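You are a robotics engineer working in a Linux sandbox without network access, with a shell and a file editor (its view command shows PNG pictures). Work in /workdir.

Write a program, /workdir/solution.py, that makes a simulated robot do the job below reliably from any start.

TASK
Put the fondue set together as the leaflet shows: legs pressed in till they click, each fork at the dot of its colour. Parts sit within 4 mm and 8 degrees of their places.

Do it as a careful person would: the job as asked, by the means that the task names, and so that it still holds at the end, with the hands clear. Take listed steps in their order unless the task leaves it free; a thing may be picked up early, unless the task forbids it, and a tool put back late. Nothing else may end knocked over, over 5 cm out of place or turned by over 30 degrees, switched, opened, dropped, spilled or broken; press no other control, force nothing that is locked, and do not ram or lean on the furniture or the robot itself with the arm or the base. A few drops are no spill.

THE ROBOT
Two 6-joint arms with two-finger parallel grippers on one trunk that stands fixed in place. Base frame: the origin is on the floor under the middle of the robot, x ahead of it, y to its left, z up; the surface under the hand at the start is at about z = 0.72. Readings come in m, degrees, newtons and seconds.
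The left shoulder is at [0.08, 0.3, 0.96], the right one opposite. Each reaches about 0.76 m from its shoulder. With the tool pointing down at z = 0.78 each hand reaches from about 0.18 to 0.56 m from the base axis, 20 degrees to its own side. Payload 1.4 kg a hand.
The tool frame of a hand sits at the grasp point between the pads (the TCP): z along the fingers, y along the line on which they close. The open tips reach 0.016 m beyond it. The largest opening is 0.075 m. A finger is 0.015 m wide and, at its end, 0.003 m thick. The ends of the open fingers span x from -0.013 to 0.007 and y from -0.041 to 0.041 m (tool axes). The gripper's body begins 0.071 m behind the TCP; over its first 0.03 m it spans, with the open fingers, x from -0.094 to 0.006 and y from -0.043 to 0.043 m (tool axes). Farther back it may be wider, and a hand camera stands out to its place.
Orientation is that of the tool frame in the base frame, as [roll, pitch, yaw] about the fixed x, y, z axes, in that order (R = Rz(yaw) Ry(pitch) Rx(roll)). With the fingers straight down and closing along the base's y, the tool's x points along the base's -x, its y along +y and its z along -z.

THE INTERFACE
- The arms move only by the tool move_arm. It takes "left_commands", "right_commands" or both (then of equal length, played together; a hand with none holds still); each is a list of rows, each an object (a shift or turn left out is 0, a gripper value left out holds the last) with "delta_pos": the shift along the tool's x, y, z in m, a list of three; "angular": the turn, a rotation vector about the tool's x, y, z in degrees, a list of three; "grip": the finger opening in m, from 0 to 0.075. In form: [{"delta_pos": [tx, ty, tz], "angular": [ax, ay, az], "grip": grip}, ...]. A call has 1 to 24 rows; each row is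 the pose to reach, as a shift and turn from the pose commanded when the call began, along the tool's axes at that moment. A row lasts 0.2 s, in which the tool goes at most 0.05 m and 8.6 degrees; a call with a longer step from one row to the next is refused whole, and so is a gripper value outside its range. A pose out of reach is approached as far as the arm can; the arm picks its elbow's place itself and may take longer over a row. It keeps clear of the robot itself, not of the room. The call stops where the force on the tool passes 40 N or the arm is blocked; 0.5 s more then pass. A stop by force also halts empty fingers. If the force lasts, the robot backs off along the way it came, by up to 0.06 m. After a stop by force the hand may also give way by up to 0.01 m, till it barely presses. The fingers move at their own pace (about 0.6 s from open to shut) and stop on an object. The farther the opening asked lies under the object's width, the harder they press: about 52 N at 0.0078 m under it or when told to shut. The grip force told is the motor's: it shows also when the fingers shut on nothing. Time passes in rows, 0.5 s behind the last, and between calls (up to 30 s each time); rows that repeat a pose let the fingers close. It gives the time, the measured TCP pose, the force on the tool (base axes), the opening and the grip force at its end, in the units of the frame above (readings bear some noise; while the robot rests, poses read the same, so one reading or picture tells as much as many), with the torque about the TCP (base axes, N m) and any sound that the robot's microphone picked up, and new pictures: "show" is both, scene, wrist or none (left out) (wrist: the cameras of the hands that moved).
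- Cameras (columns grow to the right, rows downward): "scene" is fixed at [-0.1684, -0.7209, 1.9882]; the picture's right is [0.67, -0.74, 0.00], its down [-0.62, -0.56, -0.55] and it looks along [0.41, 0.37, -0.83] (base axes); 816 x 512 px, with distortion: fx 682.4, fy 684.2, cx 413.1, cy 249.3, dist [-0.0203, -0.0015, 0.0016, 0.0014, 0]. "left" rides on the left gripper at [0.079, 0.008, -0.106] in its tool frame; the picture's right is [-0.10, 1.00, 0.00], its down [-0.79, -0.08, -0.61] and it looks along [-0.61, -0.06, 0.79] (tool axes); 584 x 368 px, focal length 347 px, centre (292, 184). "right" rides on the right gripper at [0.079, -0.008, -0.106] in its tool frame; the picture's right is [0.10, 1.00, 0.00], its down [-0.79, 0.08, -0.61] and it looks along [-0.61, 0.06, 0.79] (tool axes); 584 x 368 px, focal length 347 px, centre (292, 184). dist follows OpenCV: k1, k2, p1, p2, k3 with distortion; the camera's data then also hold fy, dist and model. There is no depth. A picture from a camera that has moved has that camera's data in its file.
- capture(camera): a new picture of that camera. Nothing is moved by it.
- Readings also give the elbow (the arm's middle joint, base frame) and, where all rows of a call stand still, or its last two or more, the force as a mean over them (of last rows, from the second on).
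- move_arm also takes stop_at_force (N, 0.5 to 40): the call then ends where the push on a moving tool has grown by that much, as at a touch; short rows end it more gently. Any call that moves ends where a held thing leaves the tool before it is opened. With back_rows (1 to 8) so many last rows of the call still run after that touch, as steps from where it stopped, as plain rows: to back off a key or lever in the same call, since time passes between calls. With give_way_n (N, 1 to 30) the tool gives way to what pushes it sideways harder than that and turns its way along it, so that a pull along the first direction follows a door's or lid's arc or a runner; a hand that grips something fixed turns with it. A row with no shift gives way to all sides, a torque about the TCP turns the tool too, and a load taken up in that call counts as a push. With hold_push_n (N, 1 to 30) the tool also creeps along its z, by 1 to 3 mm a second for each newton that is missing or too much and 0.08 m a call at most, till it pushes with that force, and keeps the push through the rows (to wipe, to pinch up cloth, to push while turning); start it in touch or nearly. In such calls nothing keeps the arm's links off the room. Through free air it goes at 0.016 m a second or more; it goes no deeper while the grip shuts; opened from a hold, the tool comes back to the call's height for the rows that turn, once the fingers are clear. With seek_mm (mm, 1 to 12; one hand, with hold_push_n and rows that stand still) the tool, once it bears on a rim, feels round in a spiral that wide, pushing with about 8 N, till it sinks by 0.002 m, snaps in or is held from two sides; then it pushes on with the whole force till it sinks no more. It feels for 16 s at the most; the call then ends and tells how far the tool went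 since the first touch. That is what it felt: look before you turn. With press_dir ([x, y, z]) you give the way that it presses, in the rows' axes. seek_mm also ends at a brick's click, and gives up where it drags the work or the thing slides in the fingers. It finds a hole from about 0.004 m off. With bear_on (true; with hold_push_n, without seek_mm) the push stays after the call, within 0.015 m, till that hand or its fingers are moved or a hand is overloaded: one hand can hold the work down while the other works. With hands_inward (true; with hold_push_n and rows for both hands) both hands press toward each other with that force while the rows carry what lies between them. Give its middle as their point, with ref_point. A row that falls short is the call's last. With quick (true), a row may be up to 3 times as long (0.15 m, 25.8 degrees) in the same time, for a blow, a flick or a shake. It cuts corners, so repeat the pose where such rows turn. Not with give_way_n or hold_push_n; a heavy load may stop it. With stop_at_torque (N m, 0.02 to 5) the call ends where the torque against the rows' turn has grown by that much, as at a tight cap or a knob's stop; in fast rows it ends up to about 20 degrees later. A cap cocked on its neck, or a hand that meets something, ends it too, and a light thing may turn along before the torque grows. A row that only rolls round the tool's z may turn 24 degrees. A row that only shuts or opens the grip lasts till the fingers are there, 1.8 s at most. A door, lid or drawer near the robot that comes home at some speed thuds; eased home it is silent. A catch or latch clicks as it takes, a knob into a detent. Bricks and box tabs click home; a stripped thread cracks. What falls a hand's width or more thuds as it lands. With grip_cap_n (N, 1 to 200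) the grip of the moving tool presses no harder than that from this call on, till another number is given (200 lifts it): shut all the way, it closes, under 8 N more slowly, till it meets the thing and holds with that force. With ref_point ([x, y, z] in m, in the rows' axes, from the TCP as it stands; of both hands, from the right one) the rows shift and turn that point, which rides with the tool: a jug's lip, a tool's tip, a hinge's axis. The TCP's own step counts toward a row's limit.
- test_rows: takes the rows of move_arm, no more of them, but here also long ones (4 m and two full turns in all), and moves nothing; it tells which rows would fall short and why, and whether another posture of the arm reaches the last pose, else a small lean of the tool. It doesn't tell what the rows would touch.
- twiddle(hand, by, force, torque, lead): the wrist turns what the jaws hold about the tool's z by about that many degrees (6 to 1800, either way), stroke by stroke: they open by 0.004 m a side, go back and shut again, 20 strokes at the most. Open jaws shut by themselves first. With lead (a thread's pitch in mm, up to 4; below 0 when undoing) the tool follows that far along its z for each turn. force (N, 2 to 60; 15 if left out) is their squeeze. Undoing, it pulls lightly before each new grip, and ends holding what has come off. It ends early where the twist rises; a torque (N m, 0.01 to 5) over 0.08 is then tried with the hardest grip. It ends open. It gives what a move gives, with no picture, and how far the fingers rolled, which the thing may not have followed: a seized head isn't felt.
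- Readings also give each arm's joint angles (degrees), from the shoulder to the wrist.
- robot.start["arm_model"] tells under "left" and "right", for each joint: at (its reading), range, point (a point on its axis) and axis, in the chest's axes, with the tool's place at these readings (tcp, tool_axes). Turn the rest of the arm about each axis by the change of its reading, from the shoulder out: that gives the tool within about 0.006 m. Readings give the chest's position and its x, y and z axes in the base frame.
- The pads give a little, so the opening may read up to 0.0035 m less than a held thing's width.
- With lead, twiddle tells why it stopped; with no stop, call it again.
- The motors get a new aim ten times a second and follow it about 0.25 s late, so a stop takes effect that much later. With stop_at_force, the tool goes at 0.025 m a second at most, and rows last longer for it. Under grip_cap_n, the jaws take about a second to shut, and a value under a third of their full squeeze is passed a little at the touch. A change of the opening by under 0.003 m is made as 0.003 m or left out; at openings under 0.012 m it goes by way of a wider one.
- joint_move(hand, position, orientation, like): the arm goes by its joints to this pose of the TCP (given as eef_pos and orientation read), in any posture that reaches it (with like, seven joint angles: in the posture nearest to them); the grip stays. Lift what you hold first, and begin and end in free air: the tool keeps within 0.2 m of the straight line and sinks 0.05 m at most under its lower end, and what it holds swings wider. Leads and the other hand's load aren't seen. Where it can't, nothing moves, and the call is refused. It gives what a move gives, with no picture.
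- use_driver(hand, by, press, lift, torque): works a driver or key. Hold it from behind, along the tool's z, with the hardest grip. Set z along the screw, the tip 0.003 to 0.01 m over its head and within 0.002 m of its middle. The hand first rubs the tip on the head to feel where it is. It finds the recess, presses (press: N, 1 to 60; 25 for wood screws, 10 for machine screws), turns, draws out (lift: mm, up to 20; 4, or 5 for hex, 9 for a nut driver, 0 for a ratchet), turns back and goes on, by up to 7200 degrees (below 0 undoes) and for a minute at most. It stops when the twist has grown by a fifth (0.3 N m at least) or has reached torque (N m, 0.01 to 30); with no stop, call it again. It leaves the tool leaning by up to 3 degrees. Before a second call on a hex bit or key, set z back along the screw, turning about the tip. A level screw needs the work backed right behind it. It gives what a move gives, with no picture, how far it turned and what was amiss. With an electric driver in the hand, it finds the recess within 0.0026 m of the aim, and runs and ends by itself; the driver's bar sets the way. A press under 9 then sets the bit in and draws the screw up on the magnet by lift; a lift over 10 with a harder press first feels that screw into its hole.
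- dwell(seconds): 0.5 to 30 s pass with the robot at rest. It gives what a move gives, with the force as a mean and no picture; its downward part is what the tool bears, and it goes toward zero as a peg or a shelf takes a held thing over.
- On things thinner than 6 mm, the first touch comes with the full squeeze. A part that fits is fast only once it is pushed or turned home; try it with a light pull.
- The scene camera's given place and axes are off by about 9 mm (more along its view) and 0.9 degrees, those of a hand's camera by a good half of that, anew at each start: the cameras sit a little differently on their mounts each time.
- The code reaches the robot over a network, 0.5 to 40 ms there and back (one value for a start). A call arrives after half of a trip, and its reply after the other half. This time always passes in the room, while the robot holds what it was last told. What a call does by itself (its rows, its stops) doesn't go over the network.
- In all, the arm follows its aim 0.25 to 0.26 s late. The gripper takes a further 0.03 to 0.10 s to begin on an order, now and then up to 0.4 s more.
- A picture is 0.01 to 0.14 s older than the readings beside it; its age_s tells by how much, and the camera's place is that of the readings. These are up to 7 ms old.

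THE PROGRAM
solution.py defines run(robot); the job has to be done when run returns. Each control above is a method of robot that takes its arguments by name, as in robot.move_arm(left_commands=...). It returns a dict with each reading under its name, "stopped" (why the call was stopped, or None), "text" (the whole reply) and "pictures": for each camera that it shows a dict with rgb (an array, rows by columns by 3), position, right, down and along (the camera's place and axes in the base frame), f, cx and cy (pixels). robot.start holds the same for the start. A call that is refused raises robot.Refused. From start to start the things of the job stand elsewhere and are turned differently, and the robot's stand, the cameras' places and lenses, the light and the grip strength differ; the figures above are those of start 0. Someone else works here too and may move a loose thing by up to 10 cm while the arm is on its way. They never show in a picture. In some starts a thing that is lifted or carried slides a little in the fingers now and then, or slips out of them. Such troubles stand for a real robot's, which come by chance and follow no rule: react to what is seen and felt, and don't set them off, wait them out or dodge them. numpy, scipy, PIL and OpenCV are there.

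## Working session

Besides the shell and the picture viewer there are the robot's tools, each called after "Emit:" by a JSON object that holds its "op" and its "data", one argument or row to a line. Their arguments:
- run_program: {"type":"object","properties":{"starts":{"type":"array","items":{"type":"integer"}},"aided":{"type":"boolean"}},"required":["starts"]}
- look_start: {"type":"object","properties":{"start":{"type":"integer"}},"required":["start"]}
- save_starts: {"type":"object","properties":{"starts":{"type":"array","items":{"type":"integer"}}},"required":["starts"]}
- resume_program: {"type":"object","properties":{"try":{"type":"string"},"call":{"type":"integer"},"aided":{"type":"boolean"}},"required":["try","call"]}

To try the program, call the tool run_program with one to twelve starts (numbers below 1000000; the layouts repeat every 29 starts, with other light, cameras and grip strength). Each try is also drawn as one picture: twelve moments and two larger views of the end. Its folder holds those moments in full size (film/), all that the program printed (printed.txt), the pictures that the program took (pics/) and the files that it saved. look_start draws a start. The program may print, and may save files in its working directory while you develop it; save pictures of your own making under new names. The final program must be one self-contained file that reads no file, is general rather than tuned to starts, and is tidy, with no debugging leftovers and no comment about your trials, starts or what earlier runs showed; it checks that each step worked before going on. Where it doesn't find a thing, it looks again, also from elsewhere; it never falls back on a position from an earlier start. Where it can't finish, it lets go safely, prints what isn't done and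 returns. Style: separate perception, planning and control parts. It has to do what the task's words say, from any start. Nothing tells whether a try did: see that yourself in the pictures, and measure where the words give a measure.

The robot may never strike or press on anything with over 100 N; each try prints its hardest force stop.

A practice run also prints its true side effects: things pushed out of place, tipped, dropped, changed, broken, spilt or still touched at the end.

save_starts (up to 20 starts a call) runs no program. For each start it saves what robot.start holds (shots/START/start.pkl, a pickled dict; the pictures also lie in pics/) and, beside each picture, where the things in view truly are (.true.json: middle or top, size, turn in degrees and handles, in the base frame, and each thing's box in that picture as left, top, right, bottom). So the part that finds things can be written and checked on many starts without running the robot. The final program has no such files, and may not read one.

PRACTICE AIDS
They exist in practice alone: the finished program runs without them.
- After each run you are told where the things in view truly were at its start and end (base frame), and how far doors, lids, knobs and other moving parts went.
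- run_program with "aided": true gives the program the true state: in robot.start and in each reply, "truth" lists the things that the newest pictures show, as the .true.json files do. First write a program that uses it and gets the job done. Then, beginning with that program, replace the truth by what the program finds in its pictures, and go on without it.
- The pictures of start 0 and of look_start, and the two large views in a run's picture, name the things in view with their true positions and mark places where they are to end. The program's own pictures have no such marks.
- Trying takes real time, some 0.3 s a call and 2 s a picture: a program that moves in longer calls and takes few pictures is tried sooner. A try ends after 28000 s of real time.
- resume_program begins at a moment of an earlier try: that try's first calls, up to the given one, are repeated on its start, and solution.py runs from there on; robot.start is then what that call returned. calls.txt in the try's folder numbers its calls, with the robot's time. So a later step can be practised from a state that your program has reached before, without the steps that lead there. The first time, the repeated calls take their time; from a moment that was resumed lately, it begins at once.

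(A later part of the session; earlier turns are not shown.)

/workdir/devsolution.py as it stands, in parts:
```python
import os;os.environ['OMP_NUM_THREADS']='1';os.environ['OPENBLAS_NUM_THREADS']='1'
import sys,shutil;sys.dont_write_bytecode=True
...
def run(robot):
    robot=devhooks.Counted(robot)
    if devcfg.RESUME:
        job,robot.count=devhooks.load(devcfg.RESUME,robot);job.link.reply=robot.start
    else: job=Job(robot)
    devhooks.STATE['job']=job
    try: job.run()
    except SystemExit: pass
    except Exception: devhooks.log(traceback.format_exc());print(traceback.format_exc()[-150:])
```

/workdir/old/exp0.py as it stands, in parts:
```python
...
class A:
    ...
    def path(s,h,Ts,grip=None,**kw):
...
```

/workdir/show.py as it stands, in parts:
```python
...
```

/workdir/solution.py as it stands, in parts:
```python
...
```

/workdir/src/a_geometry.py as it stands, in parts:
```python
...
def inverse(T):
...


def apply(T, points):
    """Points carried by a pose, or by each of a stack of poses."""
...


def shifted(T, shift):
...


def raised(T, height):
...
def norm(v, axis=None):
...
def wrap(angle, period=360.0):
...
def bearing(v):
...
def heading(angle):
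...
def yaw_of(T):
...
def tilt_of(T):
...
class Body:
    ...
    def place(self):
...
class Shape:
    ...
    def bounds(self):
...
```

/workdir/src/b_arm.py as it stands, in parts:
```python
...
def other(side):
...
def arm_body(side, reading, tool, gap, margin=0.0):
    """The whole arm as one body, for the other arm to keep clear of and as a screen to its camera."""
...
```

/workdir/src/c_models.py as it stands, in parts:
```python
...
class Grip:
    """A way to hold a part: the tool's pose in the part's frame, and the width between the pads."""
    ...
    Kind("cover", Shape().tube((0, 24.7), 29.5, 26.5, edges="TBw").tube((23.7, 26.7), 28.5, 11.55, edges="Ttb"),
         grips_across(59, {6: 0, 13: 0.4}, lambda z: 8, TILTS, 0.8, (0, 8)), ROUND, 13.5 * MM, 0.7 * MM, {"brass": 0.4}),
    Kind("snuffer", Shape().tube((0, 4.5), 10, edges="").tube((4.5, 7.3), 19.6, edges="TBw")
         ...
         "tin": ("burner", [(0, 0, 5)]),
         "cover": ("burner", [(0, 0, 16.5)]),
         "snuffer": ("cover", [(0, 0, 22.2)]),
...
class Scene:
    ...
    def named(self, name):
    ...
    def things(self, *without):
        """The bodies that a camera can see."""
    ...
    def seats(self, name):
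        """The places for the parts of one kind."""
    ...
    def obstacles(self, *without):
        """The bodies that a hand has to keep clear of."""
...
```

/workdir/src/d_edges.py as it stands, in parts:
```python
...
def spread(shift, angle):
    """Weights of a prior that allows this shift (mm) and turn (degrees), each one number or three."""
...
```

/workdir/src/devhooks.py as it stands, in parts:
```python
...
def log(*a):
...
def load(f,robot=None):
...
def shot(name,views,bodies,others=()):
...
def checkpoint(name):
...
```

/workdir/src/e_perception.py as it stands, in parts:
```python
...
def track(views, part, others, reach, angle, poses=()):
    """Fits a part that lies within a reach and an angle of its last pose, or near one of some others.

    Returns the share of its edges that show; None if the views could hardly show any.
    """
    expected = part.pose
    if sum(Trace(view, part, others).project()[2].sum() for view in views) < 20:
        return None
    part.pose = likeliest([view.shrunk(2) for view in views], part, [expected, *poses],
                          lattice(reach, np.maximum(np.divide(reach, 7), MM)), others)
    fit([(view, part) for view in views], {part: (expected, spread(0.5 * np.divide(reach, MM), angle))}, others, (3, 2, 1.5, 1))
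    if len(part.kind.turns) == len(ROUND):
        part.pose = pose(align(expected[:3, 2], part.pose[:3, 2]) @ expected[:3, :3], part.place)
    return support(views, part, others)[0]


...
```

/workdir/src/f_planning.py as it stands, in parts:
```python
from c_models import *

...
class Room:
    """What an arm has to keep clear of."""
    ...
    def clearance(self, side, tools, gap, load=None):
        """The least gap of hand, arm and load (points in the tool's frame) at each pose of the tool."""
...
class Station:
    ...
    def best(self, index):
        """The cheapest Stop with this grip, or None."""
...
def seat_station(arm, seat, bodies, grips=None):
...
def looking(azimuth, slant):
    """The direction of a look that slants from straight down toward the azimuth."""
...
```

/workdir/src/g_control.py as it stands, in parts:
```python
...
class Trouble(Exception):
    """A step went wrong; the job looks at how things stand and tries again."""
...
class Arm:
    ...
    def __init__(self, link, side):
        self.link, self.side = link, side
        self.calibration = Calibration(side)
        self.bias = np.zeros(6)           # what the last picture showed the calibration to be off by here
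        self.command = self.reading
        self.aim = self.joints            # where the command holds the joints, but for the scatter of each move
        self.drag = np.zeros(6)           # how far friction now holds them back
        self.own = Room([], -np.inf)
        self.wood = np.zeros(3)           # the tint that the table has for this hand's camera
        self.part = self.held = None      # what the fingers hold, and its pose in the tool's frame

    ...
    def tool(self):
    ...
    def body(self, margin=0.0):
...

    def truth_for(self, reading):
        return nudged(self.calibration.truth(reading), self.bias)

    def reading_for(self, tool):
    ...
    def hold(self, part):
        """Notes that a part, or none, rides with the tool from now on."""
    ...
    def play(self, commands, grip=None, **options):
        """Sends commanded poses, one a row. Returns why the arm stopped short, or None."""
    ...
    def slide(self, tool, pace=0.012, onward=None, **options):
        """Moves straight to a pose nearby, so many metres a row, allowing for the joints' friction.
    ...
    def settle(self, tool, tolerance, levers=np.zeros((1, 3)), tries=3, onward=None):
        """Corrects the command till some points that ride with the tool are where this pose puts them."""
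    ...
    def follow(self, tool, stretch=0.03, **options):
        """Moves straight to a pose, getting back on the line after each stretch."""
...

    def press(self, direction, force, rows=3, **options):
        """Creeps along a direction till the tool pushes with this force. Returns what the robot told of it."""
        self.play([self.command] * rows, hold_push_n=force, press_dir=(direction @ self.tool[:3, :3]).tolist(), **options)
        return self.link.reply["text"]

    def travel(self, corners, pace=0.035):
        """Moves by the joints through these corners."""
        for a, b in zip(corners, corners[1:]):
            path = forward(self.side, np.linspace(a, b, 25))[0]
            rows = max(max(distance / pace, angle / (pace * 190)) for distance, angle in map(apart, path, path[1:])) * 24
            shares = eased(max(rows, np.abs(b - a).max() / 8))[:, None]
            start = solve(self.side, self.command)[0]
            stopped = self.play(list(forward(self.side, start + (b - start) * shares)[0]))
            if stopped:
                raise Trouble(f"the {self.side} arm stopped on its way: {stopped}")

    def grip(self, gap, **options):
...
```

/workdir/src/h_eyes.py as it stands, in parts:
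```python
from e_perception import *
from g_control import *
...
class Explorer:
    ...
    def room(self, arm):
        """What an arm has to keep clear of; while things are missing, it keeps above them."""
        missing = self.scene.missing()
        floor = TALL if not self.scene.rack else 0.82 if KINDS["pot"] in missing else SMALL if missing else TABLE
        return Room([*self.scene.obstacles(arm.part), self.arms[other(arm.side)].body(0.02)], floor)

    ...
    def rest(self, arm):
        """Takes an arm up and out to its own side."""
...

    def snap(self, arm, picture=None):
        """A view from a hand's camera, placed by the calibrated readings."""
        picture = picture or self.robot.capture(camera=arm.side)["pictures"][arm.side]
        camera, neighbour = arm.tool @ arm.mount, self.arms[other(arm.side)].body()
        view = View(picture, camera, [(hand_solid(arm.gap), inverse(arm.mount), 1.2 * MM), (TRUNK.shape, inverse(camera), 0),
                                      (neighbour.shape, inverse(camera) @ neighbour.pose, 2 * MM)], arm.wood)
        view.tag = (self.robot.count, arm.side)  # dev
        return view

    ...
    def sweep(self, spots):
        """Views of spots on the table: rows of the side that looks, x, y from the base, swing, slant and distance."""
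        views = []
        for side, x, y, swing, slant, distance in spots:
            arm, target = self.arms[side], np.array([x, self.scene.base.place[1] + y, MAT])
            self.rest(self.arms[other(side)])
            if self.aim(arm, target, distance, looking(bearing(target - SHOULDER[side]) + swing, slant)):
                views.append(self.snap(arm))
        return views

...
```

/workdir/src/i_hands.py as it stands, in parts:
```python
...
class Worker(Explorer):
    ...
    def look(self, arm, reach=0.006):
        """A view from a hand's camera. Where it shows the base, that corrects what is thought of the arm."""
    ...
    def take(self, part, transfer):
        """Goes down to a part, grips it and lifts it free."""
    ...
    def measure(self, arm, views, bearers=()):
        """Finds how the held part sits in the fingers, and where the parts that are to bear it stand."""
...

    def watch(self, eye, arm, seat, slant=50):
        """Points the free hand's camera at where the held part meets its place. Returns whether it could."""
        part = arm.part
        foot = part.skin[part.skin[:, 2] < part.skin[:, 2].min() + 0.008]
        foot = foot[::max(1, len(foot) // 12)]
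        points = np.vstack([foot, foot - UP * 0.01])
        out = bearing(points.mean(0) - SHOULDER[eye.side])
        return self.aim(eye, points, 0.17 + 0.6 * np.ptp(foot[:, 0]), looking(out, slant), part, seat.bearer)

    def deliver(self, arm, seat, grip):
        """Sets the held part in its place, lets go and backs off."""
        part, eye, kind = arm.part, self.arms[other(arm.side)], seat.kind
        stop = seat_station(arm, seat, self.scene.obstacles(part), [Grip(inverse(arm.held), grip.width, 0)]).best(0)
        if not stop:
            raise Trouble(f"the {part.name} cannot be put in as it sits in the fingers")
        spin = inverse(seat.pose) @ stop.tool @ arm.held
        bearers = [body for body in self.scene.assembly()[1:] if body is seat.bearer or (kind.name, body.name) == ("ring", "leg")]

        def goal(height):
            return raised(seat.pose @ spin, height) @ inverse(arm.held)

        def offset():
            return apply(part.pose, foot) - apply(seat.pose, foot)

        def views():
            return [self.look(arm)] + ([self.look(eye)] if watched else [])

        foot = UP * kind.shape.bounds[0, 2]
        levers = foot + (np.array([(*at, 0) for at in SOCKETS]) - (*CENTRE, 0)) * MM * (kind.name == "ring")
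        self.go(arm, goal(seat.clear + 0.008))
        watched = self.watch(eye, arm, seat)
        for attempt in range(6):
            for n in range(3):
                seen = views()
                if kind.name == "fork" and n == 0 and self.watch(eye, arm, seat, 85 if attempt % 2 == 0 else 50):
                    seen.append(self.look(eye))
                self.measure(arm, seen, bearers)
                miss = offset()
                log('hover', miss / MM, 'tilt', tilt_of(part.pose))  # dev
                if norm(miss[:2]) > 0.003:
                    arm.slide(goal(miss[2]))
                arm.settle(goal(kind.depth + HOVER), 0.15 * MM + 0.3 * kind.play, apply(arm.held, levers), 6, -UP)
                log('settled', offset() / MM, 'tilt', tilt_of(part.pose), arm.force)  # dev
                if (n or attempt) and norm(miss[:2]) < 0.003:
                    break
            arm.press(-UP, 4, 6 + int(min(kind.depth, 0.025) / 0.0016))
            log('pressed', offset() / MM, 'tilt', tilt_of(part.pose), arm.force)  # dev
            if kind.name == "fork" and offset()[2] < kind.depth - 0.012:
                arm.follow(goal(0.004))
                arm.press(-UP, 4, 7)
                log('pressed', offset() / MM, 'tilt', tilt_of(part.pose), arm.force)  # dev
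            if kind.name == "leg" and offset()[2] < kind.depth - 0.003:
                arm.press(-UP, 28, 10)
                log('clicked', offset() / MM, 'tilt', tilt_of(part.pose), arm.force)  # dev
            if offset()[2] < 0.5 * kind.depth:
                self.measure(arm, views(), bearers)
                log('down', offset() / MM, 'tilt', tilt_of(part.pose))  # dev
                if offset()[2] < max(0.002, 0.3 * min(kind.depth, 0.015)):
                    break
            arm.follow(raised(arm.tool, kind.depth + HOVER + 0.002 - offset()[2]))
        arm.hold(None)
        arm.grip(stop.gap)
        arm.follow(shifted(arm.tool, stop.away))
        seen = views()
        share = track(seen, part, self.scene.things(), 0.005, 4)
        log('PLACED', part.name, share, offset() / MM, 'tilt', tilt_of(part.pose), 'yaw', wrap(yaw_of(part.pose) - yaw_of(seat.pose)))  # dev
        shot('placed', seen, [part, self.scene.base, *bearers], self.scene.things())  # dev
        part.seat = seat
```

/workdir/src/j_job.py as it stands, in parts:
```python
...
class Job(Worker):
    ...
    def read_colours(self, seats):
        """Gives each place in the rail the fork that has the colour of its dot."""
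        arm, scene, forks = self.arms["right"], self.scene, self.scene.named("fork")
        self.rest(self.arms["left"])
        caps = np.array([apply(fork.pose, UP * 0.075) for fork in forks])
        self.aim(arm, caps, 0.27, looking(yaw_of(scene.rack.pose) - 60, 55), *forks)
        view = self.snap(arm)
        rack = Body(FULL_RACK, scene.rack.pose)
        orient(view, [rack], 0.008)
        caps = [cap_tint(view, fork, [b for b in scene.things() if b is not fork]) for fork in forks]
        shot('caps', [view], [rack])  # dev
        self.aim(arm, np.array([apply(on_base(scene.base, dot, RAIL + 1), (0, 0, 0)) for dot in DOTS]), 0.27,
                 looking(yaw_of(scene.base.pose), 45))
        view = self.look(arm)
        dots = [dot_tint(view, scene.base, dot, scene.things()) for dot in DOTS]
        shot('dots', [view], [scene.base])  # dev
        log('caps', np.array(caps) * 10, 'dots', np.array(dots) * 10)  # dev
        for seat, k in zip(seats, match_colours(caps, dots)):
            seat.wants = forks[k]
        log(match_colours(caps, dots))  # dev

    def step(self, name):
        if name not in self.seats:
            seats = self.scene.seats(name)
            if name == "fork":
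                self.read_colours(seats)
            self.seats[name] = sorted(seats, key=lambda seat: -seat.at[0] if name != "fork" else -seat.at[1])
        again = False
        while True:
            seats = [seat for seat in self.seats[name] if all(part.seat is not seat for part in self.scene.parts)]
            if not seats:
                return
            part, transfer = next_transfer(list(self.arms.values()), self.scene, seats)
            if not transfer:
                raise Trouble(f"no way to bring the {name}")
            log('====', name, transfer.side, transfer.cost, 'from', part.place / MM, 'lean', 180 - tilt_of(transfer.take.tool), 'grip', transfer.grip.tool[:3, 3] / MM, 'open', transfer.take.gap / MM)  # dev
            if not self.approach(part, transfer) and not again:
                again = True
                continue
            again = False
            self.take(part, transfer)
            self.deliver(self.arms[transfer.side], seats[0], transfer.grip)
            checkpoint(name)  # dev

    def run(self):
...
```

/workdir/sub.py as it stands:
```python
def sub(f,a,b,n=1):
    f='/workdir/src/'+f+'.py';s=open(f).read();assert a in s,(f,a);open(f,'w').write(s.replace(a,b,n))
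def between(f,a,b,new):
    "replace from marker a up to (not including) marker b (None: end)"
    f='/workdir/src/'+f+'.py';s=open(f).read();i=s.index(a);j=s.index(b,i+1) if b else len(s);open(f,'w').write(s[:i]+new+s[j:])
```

Emit:
{"op": "resume_program", "data": {
  "try": "013_start17",
  "call": 48
}}

```text
start 17: the program ran to its end; ended at 351 s after 186 calls; force stops 0; side effects: none; picture: runs/015_start17/film.png
truly, at the start (base frame, m): fondue base middle [0.435, -0.11, 0.799], turned -90.0 degrees; fondue burner middle [0.608, -0.306, 0.744], turned 147.0 degrees; fuel tin middle [0.3, -0.31, 0.747], turned -90.0 degrees; burner cover middle [0.47, -0.31, 0.742], turned -90.0 degrees; flame snuffer middle [0.38, -0.31, 0.742], turned -90.0 degrees; pot ring middle [0.342, -0.425, 0.736], turned -90.0 degrees; fondue pot middle [0.403, 0.296, 0.767], turned 127.0 degrees; splash guard middle [0.52, -0.43, 0.741], turned -90.0 degrees; sauce cup middle [0.272, 0.091, 0.746], turned 165.0 degrees; sauce cup middle [0.365, 0.105, 0.746], turned 171.0 degrees; sauce cup middle [0.492, 0.129, 0.746], turned 179.0 degrees; sauce cup middle [0.667, -0.051, 0.737], turned -33.0 degrees; red fondue fork middle [0.413, -0.537, 0.835], turned -90.0 degrees; orange fondue fork middle [0.305, -0.537, 0.835], turned -90.0 degrees; yellow fondue fork middle [0.485, -0.537, 0.835], turned -90.0 degrees; green fondue fork middle [0.341, -0.537, 0.835], turned -90.0 degrees
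truly, at the end (base frame, m): fondue base middle [0.435, -0.11, 0.799], turned -90.0 degrees; fondue burner middle [0.417, -0.111, 0.762], turned -178.0 degrees; burner cover middle [0.417, -0.112, 0.782], turned -60.0 degrees; flame snuffer middle [0.417, -0.112, 0.803], turned -69.0 degrees; pot ring middle [0.342, -0.425, 0.736], turned -90.0 degrees; fondue pot middle [0.403, 0.296, 0.767], turned 127.0 degrees; splash guard middle [0.52, -0.43, 0.741], turned -90.0 degrees; sauce cup middle [0.272, 0.091, 0.746], turned 165.0 degrees; sauce cup middle [0.365, 0.105, 0.746], turned 171.0 degrees; sauce cup middle [0.492, 0.129, 0.746], turned 179.0 degrees; sauce cup middle [0.667, -0.051, 0.737], turned -33.0 degrees; red fondue fork middle [0.413, -0.537, 0.835], turned -90.0 degrees; orange fondue fork middle [0.305, -0.537, 0.835], turned -90.0 degrees; yellow fondue fork middle [0.485, -0.537, 0.835], turned -90.0 degrees; green fondue fork middle [0.341, -0.537, 0.835], turned -90.0 degrees; blue fondue fork middle [0.449, -0.537, 0.835], turned -90.0 degrees
15_start17/src/h_eyes.py", line 38, in go
    raise Trouble(f"no clear way for the {arm.side} arm")
g_control.Trouble: no clear way for the right arm
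```

```bash
cd /workdir && d=$(ls -d runs/015*); echo $d; grep -vE "inspect|at grip| gap [0-9.]+ [0-9]" $d/log.txt | sed 's/bias.*//' | cut -c1-110
```

```text
runs/015_start17
[48] ==== burner right 0.19 from [608.4,-307.3,729.3] lean 20.44 grip [-4.4,0.0,26.5] open 71.80
[58] measure 1 0.70 slid [-0.5,0.1,0.2] [0.2,0.4,-0.1] 
[63] measure 2 0.72 slid [-0.0,0.3,0.1] [-0.3,0.1,0.1] 
[63] hover [-1.3,-2.6,18.1] tilt 0.50
[66] settled [0.2,0.3,7.4] tilt 0.19 [-0.1,0.1,0.7]
[68] measure 2 0.70 slid [0.2,-0.1,-0.2] [-0.1,0.1,0.1] 
[68] hover [0.4,0.3,7.9] tilt 0.15
[70] settled [0.4,-0.3,7.7] tilt 0.07 [-0.3,-0.6,-0.4]
[71] pressed [-0.1,0.1,-0.4] tilt 0.16 [-1.0,-0.1,5.8]
[73] measure 2 0.68 slid [0.3,-0.1,-0.3] [0.2,-0.1,-0.1] 
[73] down [-0.8,0.9,0.3] tilt 0.12
[78] PLACED burner 0.70 [-0.4,0.9,0.0] tilt 0.82 yaw 30.20
[79] CHECKPOINT burner cpu 5 t 146
[79] ==== tin right 1.53 from [299.1,-310.5,729.2] lean 10.39 grip [-2.9,0.0,42.8] open 62.70
[91] measure 1 0.74 slid [-0.0,-0.8,0.9] [0.9,0.9,-0.1] 
[96] measure 2 0.65 slid [0.3,0.4,0.0] [-0.7,0.9,0.2] 
[96] hover [-0.9,-0.3,37.6] tilt 1.01
[99] settled [0.2,-0.2,27.4] tilt 0.15 [-1.0,-0.1,0.2]
[101] measure 2 0.77 slid [-0.1,-0.0,-0.2] [0.0,-0.4,0.0] 
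[101] hover [-0.2,-0.2,27.7] tilt 0.48
[102] settled [0.3,0.2,27.6] tilt 0.18 [-1.5,-1.0,0.1]
[103] pressed [0.2,1.6,-0.6] tilt 0.16 [0.3,-0.1,5.7]
[105] measure 2 0.67 slid [-1.0,-0.3,-0.2] [0.5,-1.7,-0.1] 
[105] down [1.4,0.9,-0.0] tilt 1.64
[109] PLACED tin 0.72 [0.9,-0.8,-0.1] tilt 1.95 yaw 20.26
[110] CHECKPOINT tin cpu 27 t 202
[110] ==== cover right 0.36 from [468.1,-309.9,729.5] lean 9.31 grip [-3.6,0.0,22.3] open 75.00
[116] ==== cover right 0.43 from [470.3,-312.6,728.4] lean 9.31 grip [-3.6,0.0,22.3] open 75.00
[128] measure 1 0.67 slid [0.9,-1.2,-1.8] [-0.3,0.7,-0.0] 
[133] measure 2 0.58 slid [-0.4,0.1,0.9] [0.2,0.0,-0.0] 
[133] hover [-1.5,-0.1,37.7] tilt 0.15
[138] settled [0.1,0.1,16.2] tilt 0.11 [0.2,0.1,2.7]
[140] measure 2 0.65 slid [-0.7,0.6,0.6] [-1.2,-0.5,0.2] 
[140] hover [0.6,2.0,15.8] tilt 1.35
[141] settled [0.2,-0.0,15.9] tilt 0.18 [-0.5,0.3,0.3]
[142] pressed [-0.7,0.3,5.4] tilt 0.02 [-1.0,-0.3,4.9]
[144] measure 2 0.66 slid [0.0,0.0,-0.2] [0.0,-0.1,0.0] 
[144] down [-0.2,-1.0,5.8] tilt 0.09
[147] measure 2 0.64 slid [-0.1,0.0,0.3] [-0.0,0.0,0.1] 
[147] hover [0.6,-0.8,15.6] tilt 0.09
[150] settled [-0.2,0.0,15.3] tilt 0.07 [1.0,1.1,-0.6]
[151] pressed [-0.1,0.6,11.9] tilt 0.08 [-2.0,-0.1,5.2]
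[154] measure 2 0.64 slid [0.0,0.0,-0.0] [-0.1,0.1,0.1] 
[154] hover [0.2,0.2,15.6] tilt 0.16
[160] settled [0.7,0.6,16.2] tilt 0.26 [-1.7,-2.2,-0.2]
[161] pressed [0.0,-0.2,11.9] tilt 0.21 [-0.9,-0.4,4.7]
[164] measure 2 0.66 slid [0.0,0.0,-0.0] [-0.0,0.0,0.1] 
[164] hover [0.3,0.0,16.7] tilt 0.17
[169] settled [0.0,0.1,15.9] tilt 0.14 [-0.5,-0.9,-0.2]
[170] pressed [-0.7,-0.4,12.2] tilt 0.22 [0.2,0.0,6.0]
[173] measure 2 0.65 slid [0.1,-0.0,-0.0] [0.1,0.1,0.0] 
[173] hover [-0.9,-0.1,15.9] tilt 0.35
[178] settled [0.1,0.2,16.3] tilt 0.11 [-2.6,-0.5,0.6]
[179] pressed [-0.2,-0.5,14.0] tilt 0.30 [-0.9,-0.2,4.4]
[182] measure 2 0.60 slid [0.7,-0.4,-0.7] [0.4,0.5,-0.1] 
[182] hover [-1.0,0.4,16.8] tilt 0.92
[184] settled [-0.2,-0.1,15.5] tilt 0.10 [0.8,-0.1,2.0]
[185] pressed [-1.3,-0.8,14.6] tilt 0.30 [-0.4,0.1,7.2]
[191] PLACED cover 0.51 [-2.3,-3.7,9.6] tilt 1.53 yaw 30.04
[192] CHECKPOINT cover cpu 39 t 304
[192] ==== snuffer right 0.01 from [379.2,-310.5,729.3] lean 11.36 grip [-3.4,0.0,27.3] open 34.60
[197] ==== snuffer right 0.01 from [380.2,-311.9,730.4] lean 16.02 grip [-3.4,0.0,27.3] open 34.60
[207] measure 1 0.61 slid [1.0,0.1,-1.0] [-0.7,1.5,0.1] 
[213] measure 2 0.60 slid [-0.6,-0.1,0.9] [0.5,-0.6,-0.0] 
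[213] hover [-1.3,0.8,19.3] tilt 0.77
[214] settled [-0.0,-0.0,7.5] tilt 0.21 [-0.4,0.2,1.6]
[216] measure 2 0.63 slid [0.1,-0.1,0.1] [-0.1,0.5,0.0] 
[216] hover [-1.1,1.4,7.9] tilt 0.34
[217] settled [-0.1,-0.2,6.1] tilt 0.38 [-1.5,-0.5,0.0]
[218] pressed [-0.4,-0.1,2.0] tilt 0.47 [-0.2,0.6,5.5]
[220] measure 2 0.63 slid [0.0,-0.1,0.2] [0.3,0.6,-0.1] 
[220] down [-0.1,-1.0,3.2] tilt 1.00
[223] measure 2 0.60 slid [-0.0,-0.1,-0.2] [0.2,-0.6,-0.1] 
[223] hover [-1.7,-2.4,8.1] tilt 0.76
[226] settled [0.2,0.4,6.2] tilt 0.11 [-0.2,0.7,1.1]
[227] pressed [-0.1,0.5,-1.6] tilt 0.13 [-1.6,-0.3,3.8]
[229] measure 2 0.65 slid [-0.3,-0.0,0.1] [0.1,-0.5,-0.0] 
[229] down [0.8,-0.3,0.2] tilt 0.64
[233] PLACED snuffer 0.60 [0.7,-0.0,0.7] tilt 2.50 yaw 20.17
[234] CHECKPOINT snuffer cpu 46 t 351
[234] ==== leg left 0.19 from [582.2,211.9,729.0] lean 30.00 grip [-4.9,0.0,61.3] open 31.40
[234] Traceback (most recent call last):
  File "solution.py", line 13, in run
    try: job.run()
         ~~~~~~~^^
  File "/workdir/runs/015_start17/src/j_job.py", line 66, in run
    self.step(name)
    ~~~~~~~~~^^^^^^
  File "/workdir/runs/015_start17/src/j_job.py", line 51, in step
    if not self.approach(part, transfer) and not again:
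           ~~~~~~~~~~~~~^^^^^^^^^^^^^^^^
  File "/workdir/runs/015_start17/src/i_hands.py", line 43, in approach
    self.rest(self.arms[other(arm.side)])
    ~~~~~~~~~^^^^^^^^^^^^^^^^^^^^^^^^^^^^
  File "/workdir/runs/015_start17/src/h_eyes.py", line 46, in rest
    self.go(arm, tool)
    ~~~~~~~^^^^^^^^^^^
  File "/workdir/runs/015_start17/src/h_eyes.py", line 38, in go
    raise Trouble(f"no clear way for the {arm.side} arm")
g_control.Trouble: no clear way for the right arm
```

View /workdir/runs/015_start17/film.png

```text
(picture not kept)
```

```bash
cd /workdir && cat > ck.py <<'E'
from show import *
class R: count=0
def job(d,n):
    j=devhooks.load(glob.glob(f'runs/{d}*/ck_{n}.pkl')[0],R())[0];return j
def gaps(j,a,tool=None):
    r=j.room(a);t=a.tool if tool is None else tool
    out=[(round(Room([b],-9).clearance(a.side,t[None],a.gap)[0]*1000),b.name) for b in r.bodies];return [o for o in out if o[0]<25]
E
python3 - <<'E'
import sys;sys.path.insert(0,'/workdir')
from ck import *
j=job('015',234)
for a in j.arms.values(): print(a.side,a.tool[:3,3],a.joints,gaps(j,a))
E
python3 show.py 015 2 144 191; ls runs/015_start17/shots | head -3
```

```text
left [ 0.33 -0.02  0.9 ] [ 49.11  11.65 115.95  12.83  88.18  -1.23] [(17, 'right arm')]
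right [ 0.41 -0.11  0.84] [26.93 30.81 96.42 39.62 88.46 12.52] [(11, 'snuffer'), (-10, 'left arm')]
0052_inspect.pkl
0054_inspect.pkl
0058_measure.pkl
```

```bash
cd /workdir && python3 show.py 015 3 144 164 191
```

```text
(no output)
```

View /workdir/v/a.png

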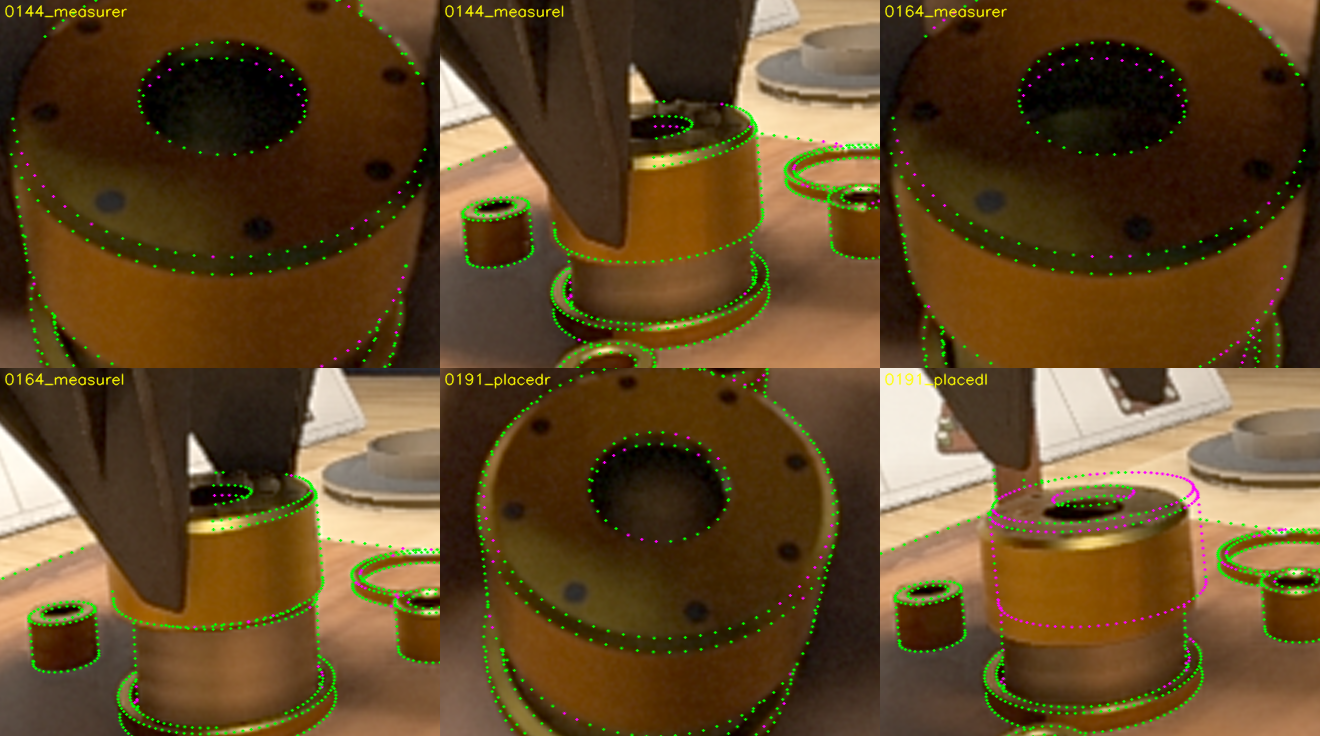

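```bash
cd /workdir && python3 - <<'E'
from sub import *
sub('c_models','ROUND, 13.5 * MM, 0.7 * MM','ROUND, 8 * MM, 0.7 * MM')
sub('c_models','[(0, 0, 16.5)]','[(0, 0, 22)]')
sub('g_control','''        self.part = self.held = None ''','''        self.claims = []                  # poses to which the tool is about to go, for the other arm to leave free
        self.part = self.held = None ''')
sub('g_control','''    def truth_for(''','''    def space(self):
        """The bodies that the other arm has to keep clear of."""
        return [self.body(0.015), *(arm_body(self.side, self.reading_for(T), T, self.gap, 0.01) for T in self.claims)]

    def truth_for(''')
between('g_control','    def press(','    def travel(','''    def press(self, force, rows, wiggle=0.0):
        """Creeps down till the tool pushes with this force; with a wiggle, it circles that wide meanwhile."""
        share = np.arange(1, rows + 1) / rows
        radii = wiggle * np.minimum(0.35 + 0.8 * share, 6 * (1 - share))
        return self.play([shifted(self.command, heading(55 * n) * radius) for n, radius in enumerate(radii)],
                         hold_push_n=force, press_dir=(-UP @ self.tool[:3, :3]).tolist())

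''')
sub('h_eyes','self.arms[other(arm.side)].body(0.02)], floor)','*self.arms[other(arm.side)].space()], floor)')
sub('h_eyes','''    def snap(self''','''    def make_way(self, arm):
        """Takes the other arm out of this one's way."""
        try:
            self.rest(self.arms[other(arm.side)])
        except Trouble:
            self.rest(arm)
            self.rest(self.arms[other(arm.side)])

    def snap(self''')
sub('h_eyes','''            self.rest(self.arms[other(arm.side)])
            wishes''','''            self.make_way(arm)
            wishes''')
sub('h_eyes','self.rest(self.arms[other(side)])','self.make_way(arm)')
sub('i_hands','self.rest(self.arms[other(arm.side)])','self.make_way(arm)')
sub('j_job','self.rest(self.arms["left"])','self.make_way(arm)')
between('i_hands','    def watch(',None,'''    def deliver(self, arm, seat, grip):
        """Sets the held part in its place, lets go and backs off."""
        part, eye = arm.part, self.arms[other(arm.side)]
        stop = seat_station(arm, seat, self.scene.obstacles(part), [Grip(inverse(arm.held), grip.width, 0)]).best(0)
        if not stop:
            raise Trouble(f"the {part.name} cannot be put in as it sits in the fingers")
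        fitting = Fitting(self, arm, seat, stop)
        self.go(arm, fitting.goal(seat.clear + 0.008))
        arm.claims = [stop.tool, shifted(stop.tool, stop.away)]
        try:
            fitting.put_in()
            arm.hold(None)
            arm.grip(stop.gap)
            arm.follow(shifted(arm.tool, stop.away))
        finally:
            arm.claims = []
        is_home = fitting.is_home()
        self.make_way(arm)
        if not is_home:
            raise Trouble(f"the {part.name} did not stay in its place")
        part.seat = seat


class Fitting:
    """One hand puts a part into its place while the other one's camera watches."""

    def __init__(self, worker, arm, seat, stop):
        self.worker, self.arm, self.seat, self.part, self.kind = worker, arm, seat, arm.part, seat.kind
        self.eye, self.watching = worker.arms[other(arm.side)], False
        self.spin = inverse(seat.pose) @ stop.tool @ arm.held
        self.bearers = worker.scene.named("leg") if self.kind.name == "ring" else [seat.bearer][seat.bearer is seat.base:]
        self.foot = UP * self.kind.shape.bounds[0, 2]

    def goal(self, height):
        """The tool's pose with the part so high over its place."""
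        return raised(self.seat.pose @ self.spin, height) @ inverse(self.arm.held)

    @property
    def offset(self):
        """From its place to the part's lower end."""
        return apply(self.part.pose, self.foot) - apply(self.seat.pose, self.foot)

    def watch(self, slant):
        """Points the free hand's camera at where the part meets its place. Returns whether it could."""
        skin = self.part.skin
        rim = skin[skin[:, 2] < skin[:, 2].min() + 0.008]
        rim = rim[::max(1, len(rim) // 12)]
        points = np.vstack([rim, rim - UP * (self.offset[2] - self.kind.depth)])
        direction = looking(bearing(points.mean(0) - SHOULDER[self.eye.side]), slant)
        moved = self.worker.aim(self.eye, points, 0.17 + 0.6 * np.ptp(rim[:, 0]), direction, self.part, self.seat.bearer)
        self.watching |= moved
        return moved

    def views(self):
        return [self.worker.look(arm) for arm in (self.arm, self.eye)[:1 + self.watching]]

    def line_up(self, attempt):
        """Brings the part just over the lip of its place, by what the cameras show."""
        arm, levers = self.arm, self.foot[None]
        if self.kind.name == "ring":
            levers = np.insert(np.subtract(SOCKETS, CENTRE) * MM, 2, 0, axis=1)
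        for n in range(3):
            views = self.views()
            if self.kind.name == "fork" and n == 0 and self.watch(50 if attempt % 2 else 85):
                views.append(self.worker.look(self.eye))
            self.worker.measure(arm, views, self.bearers)
            miss = norm(self.offset[:2])
            log('hover', self.offset / MM, 'tilt', tilt_of(self.part.pose))  # dev
            if miss > 0.003:
                arm.slide(self.goal(self.offset[2]))
            arm.settle(self.goal(self.kind.depth + HOVER), 0.15 * MM + 0.3 * self.kind.play, apply(arm.held, levers), 6, -UP)
            log('settled', self.offset / MM, 'tilt', tilt_of(self.part.pose), arm.force)  # dev
            if (n or attempt) and miss < 0.003:
                return

    def lower(self):
        """Lets the part down with a light push, wiggling it if it rests on the lip. Returns whether it went in."""
        arm, depth = self.arm, self.kind.depth
        arm.press(4, 6 + int(min(depth, 0.025) / 0.0016))
        log('pressed', self.offset / MM, 'tilt', tilt_of(self.part.pose), arm.force)  # dev
        if self.offset[2] > depth - min(0.006, 0.8 * depth):
            arm.press(3, 22, 0.003)
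            log('wiggled', self.offset / MM, 'tilt', tilt_of(self.part.pose), arm.force)  # dev
        if self.offset[2] > depth - min(0.006, 0.6 * depth):
            return False
        if self.kind.name == "fork":
            arm.follow(self.goal(0.004))
        if self.offset[2] > 0.001:
            arm.press(4, 6 + int(self.offset[2] / 0.0016))
            log('pressed', self.offset / MM, 'tilt', tilt_of(self.part.pose), arm.force)  # dev
        if self.kind.name == "leg":
            arm.press(28, 10)
            log('clicked', self.offset / MM, 'tilt', tilt_of(self.part.pose), arm.force, arm.link.reply['text'][-200:] if 'click' in arm.link.reply['text'] else 'NO CLICK')  # dev
        self.worker.measure(arm, self.views(), self.bearers)
        log('down', self.offset / MM, 'tilt', tilt_of(self.part.pose))  # dev
        return self.offset[2] < 0.0025

    def put_in(self):
        self.watch(50)
        for attempt in range(5):
            self.line_up(attempt)
            if self.lower():
                return
            self.arm.follow(raised(self.arm.tool, self.kind.depth + HOVER + 0.002 - self.offset[2]))
        raise Trouble(f"the {self.part.name} does not go into its place")

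    def is_home(self):
        """Whether the part, let go, is seen to sit in its place."""
        views, scene = self.views(), self.worker.scene
        share = track(views, self.part, scene.things(), 0.005, 4, [self.seat.pose @ self.spin])
        log('PLACED', self.part.name, share, self.offset / MM, 'tilt', tilt_of(self.part.pose), 'yaw', wrap(yaw_of(self.part.pose) - yaw_of(self.seat.pose)))  # dev
        shot('placed', views, [self.part, scene.base, *self.bearers], scene.things())  # dev
        return share is None or share > 0.35 and norm(self.offset) < 0.0036 and tilt_of(self.part.pose) < 5
''')
sub('e_perception','''    fit([(view, part) for view in views], {part: (expected, spread(0.5''','''    fit([(view, part) for view in views], {part: (part.pose, spread(0.5''')
sub('j_job','''            self.take(part, transfer)
            self.deliver(self.arms[transfer.side], seats[0], transfer.grip)
''','''            self.take(part, transfer)
            checkpoint('held')  # dev
            self.deliver(self.arms[transfer.side], seats[0], transfer.grip)
''') if 0 else None
E
sed -i "s/job,robot.count=devhooks.load(devcfg.RESUME,robot);job.link.reply=robot.start/job,robot.count=devhooks.load(devcfg.RESUME,robot);job.link.reply=robot.start;getattr(devcfg,'patch',lambda j:0)(job)/" devsolution.py; cp devsolution.py solution.py
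cat > src/devcfg.py <<'E'
RESUME="/workdir/runs/015_start17/ck_110.pkl"
STOP=None
def patch(j):
    for a in j.arms.values(): a.claims=[]
E
cat > lg <<'E'
#!/bin/bash
# lg RUN [pattern]: condensed log
f=$(ls -d /workdir/runs/$1*|head -1)/log.txt
grep -E "${2:-====|hover|pressed|wiggled|clicked|down|PLACED|Trouble|Error|line [0-9]+|caps|missing}" $f | sed 's/ bias.*//' | cut -c1-${3:-130}
E
chmod +x lg
```

```text
(no output)
```

Emit:
{"op": "resume_program", "data": {
  "try": "015_start17",
  "call": 110
}}

```text
start 17: the program ran to its end; ended at 222 s after 13 calls; force stops 0; side effects: none; picture: runs/016_start17/film.png
truly, at the start (base frame, m): fondue base middle [0.435, -0.11, 0.799], turned -90.0 degrees; fondue burner middle [0.608, -0.306, 0.744], turned 147.0 degrees; fuel tin middle [0.3, -0.31, 0.747], turned -90.0 degrees; burner cover middle [0.47, -0.31, 0.742], turned -90.0 degrees; flame snuffer middle [0.38, -0.31, 0.742], turned -90.0 degrees; pot ring middle [0.342, -0.425, 0.736], turned -90.0 degrees; fondue pot middle [0.403, 0.296, 0.767], turned 127.0 degrees; splash guard middle [0.52, -0.43, 0.741], turned -90.0 degrees; sauce cup middle [0.272, 0.091, 0.746], turned 165.0 degrees; sauce cup middle [0.365, 0.105, 0.746], turned 171.0 degrees; sauce cup middle [0.492, 0.129, 0.746], turned 179.0 degrees; sauce cup middle [0.667, -0.051, 0.737], turned -33.0 degrees; red fondue fork middle [0.413, -0.537, 0.835], turned -90.0 degrees; orange fondue fork middle [0.305, -0.537, 0.835], turned -90.0 degrees; yellow fondue fork middle [0.485, -0.537, 0.835], turned -90.0 degrees; green fondue fork middle [0.341, -0.537, 0.835], turned -90.0 degrees
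truly, at the end (base frame, m): fondue base middle [0.435, -0.11, 0.799], turned -90.0 degrees; burner cover middle [0.458, -0.312, 0.742], turned -84.0 degrees; flame snuffer middle [0.38, -0.31, 0.742], turned -90.0 degrees; pot ring middle [0.342, -0.425, 0.736], turned -90.0 degrees; fondue pot middle [0.403, 0.296, 0.767], turned 127.0 degrees; splash guard middle [0.52, -0.43, 0.741], turned -90.0 degrees; sauce cup middle [0.272, 0.091, 0.746], turned 165.0 degrees; sauce cup middle [0.365, 0.105, 0.746], turned 171.0 degrees; sauce cup middle [0.492, 0.129, 0.746], turned 179.0 degrees; sauce cup middle [0.667, -0.051, 0.737], turned -33.0 degrees; red fondue fork middle [0.413, -0.537, 0.835], turned -90.0 degrees; orange fondue fork middle [0.305, -0.537, 0.835], turned -90.0 degrees; yellow fondue fork middle [0.485, -0.537, 0.835], turned -90.0 degrees; green fondue fork middle [0.341, -0.537, 0.835], turned -90.0 degrees; blue fondue fork middle [0.449, -0.537, 0.835], turned -90.0 degrees; white fondue fork middle [0.377, -0.537, 0.835], turned -90.0 degrees
ol.Trouble: the right arm stopped on its way: stopped in row 6 (right hand): the held thing left the tool; the commanded pose is now the measured one
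```

```bash
cd /workdir && ./lg 016
```

```text
[110] ==== cover right 0.35 from [468.1,-309.9,729.5] lean 9.31 grip [-3.6,0.0,22.3] open 75.00
  File "solution.py", line 13, in run
  File "/workdir/runs/016_start17/src/j_job.py", line 66, in run
  File "/workdir/runs/016_start17/src/j_job.py", line 56, in step
  File "/workdir/runs/016_start17/src/i_hands.py", line 97, in deliver
  File "/workdir/runs/016_start17/src/h_eyes.py", line 39, in go
  File "/workdir/runs/016_start17/src/g_control.py", line 159, in travel
    raise Trouble(f"the {self.side} arm stopped on its way: {stopped}")
g_control.Trouble: the right arm stopped on its way: stopped in row 6 (right hand): the held thing left the tool; the commanded po
```

```bash
cd /workdir; ls; wc -l src/*.py; cat devsolution.py; cat src/devcfg.py src/devhooks.py
```

```text
__pycache__
ck.py
dev.py
devsolution.py
devworld.py
kin0.py
layouts.py
lg
mont.py
old
pics
runs
shots
show.py
solution.py
src
start0
sub.py
t6.py
t8.py
t9.py
tools.py
v
   320 src/a_geometry.py
   241 src/b_arm.py
   258 src/c_models.py
   206 src/d_edges.py
     4 src/devcfg.py
    51 src/devhooks.py
   289 src/e_perception.py
   268 src/f_planning.py
   169 src/g_control.py
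   138 src/h_eyes.py
   202 src/i_hands.py
    68 src/j_job.py
  2214 total
import os;os.environ['OMP_NUM_THREADS']='1';os.environ['OPENBLAS_NUM_THREADS']='1'
import sys,shutil;sys.dont_write_bytecode=True
shutil.copytree('/workdir/src','src',dirs_exist_ok=True);sys.path.insert(0,os.path.abspath('src'))
from j_job import *
import devhooks,devcfg,traceback
cv2.setNumThreads(1)
def run(robot):
    robot=devhooks.Counted(robot)
    if devcfg.RESUME:
        job,robot.count=devhooks.load(devcfg.RESUME,robot);job.link.reply=robot.start;getattr(devcfg,'patch',lambda j:0)(job)
    else: job=Job(robot)
    devhooks.STATE['job']=job
    try: job.run()
    except SystemExit: pass
    except Exception: devhooks.log(traceback.format_exc());print(traceback.format_exc()[-150:])
RESUME="/workdir/runs/015_start17/ck_110.pkl"
STOP=None
def patch(j):
    for a in j.arms.values(): a.claims=[]
import os,pickle,time,io,copy
import numpy as np
STATE={'job':None,'n':0}
def fmt(x):
    if isinstance(x,np.ndarray): return np.array2string(x,precision=1,suppress_small=True,separator=',',floatmode='fixed').replace(' ','')
    if isinstance(x,(float,np.floating)): return f'{x:.2f}'
    return str(x)
def log(*a):
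    j=STATE['job']
    if j is None: print(*map(fmt,a));return
    with open('log.txt','a') as f: print(f'[{j.robot.count}]',*map(fmt,a),file=f)
def shapes():
    import c_models as M
    d={'kind:'+n:k for n,k in M.KINDS.items()};d.update({'shape:'+n:k.shape for n,k in M.KINDS.items()})
    d.update({'g:'+n:v for n,v in vars(M).items() if isinstance(v,M.Shape)});return d
def dump(obj,f,robot=None):
    ids={id(v):k for k,v in shapes().items()}
    if robot is not None: ids[id(robot)]='robot'
    class P(pickle.Pickler):
        def persistent_id(s,o): return ids.get(id(o))
    with open(f,'wb') as h: P(h).dump(obj)
def load(f,robot=None):
    d=shapes();d['robot']=robot
    class U(pickle.Unpickler):
        def persistent_load(s,k): return d[k]
    return U(open(f,'rb')).load()
def shot(name,views,bodies,others=()):
    "keeps what a measurement saw, without the pixels"
    j=STATE['job']
    if j is None: return
    vs=[copy.copy(v) for v in views]
    import cv2
    for v in vs: v.rgb=cv2.imencode('.png',v.rgb)[1];v.kept={}
    os.makedirs('shots',exist_ok=True);STATE['n']+=1
    dump((vs,list(bodies),list(others)),f'shots/{j.robot.count:04d}_{name}.pkl')
def checkpoint(name):
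    j=STATE['job']
    if j is None: return
    j.link.reply=j.robot.dwell(seconds=.5);dump((j,j.robot.count),f'ck_{j.robot.count}.pkl',j.robot);log('CHECKPOINT',name,'cpu',round(time.process_time()),'t',round(j.link.reply['t']))
    import devcfg
    if getattr(devcfg,'STOP',None)==name: raise SystemExit
class Counted:
    def __init__(s,robot): s.r=robot;s.count=0;s.start=robot.start;s.Refused=robot.Refused
    def __getattr__(s,n):
        f=getattr(s.r,n)
        def g(*a,**k):
            s.count+=1;r=f(*a,**k)
            if n!='capture':
                with open('raw.txt','a') as h: print(s.count,n,{x:y for x,y in k.items() if 'commands' not in x},[(x[:1],len(y)) for x,y in k.items() if 'commands' in x],r.get('stopped'),'|',' ; '.join(l for l in r.get('text','').split('\n') if not any(w in l[:40] for w in ('chest','elbow','joints allow','joint angles','wrist_torque','orientation'))),file=h)
            return r
        return g
```

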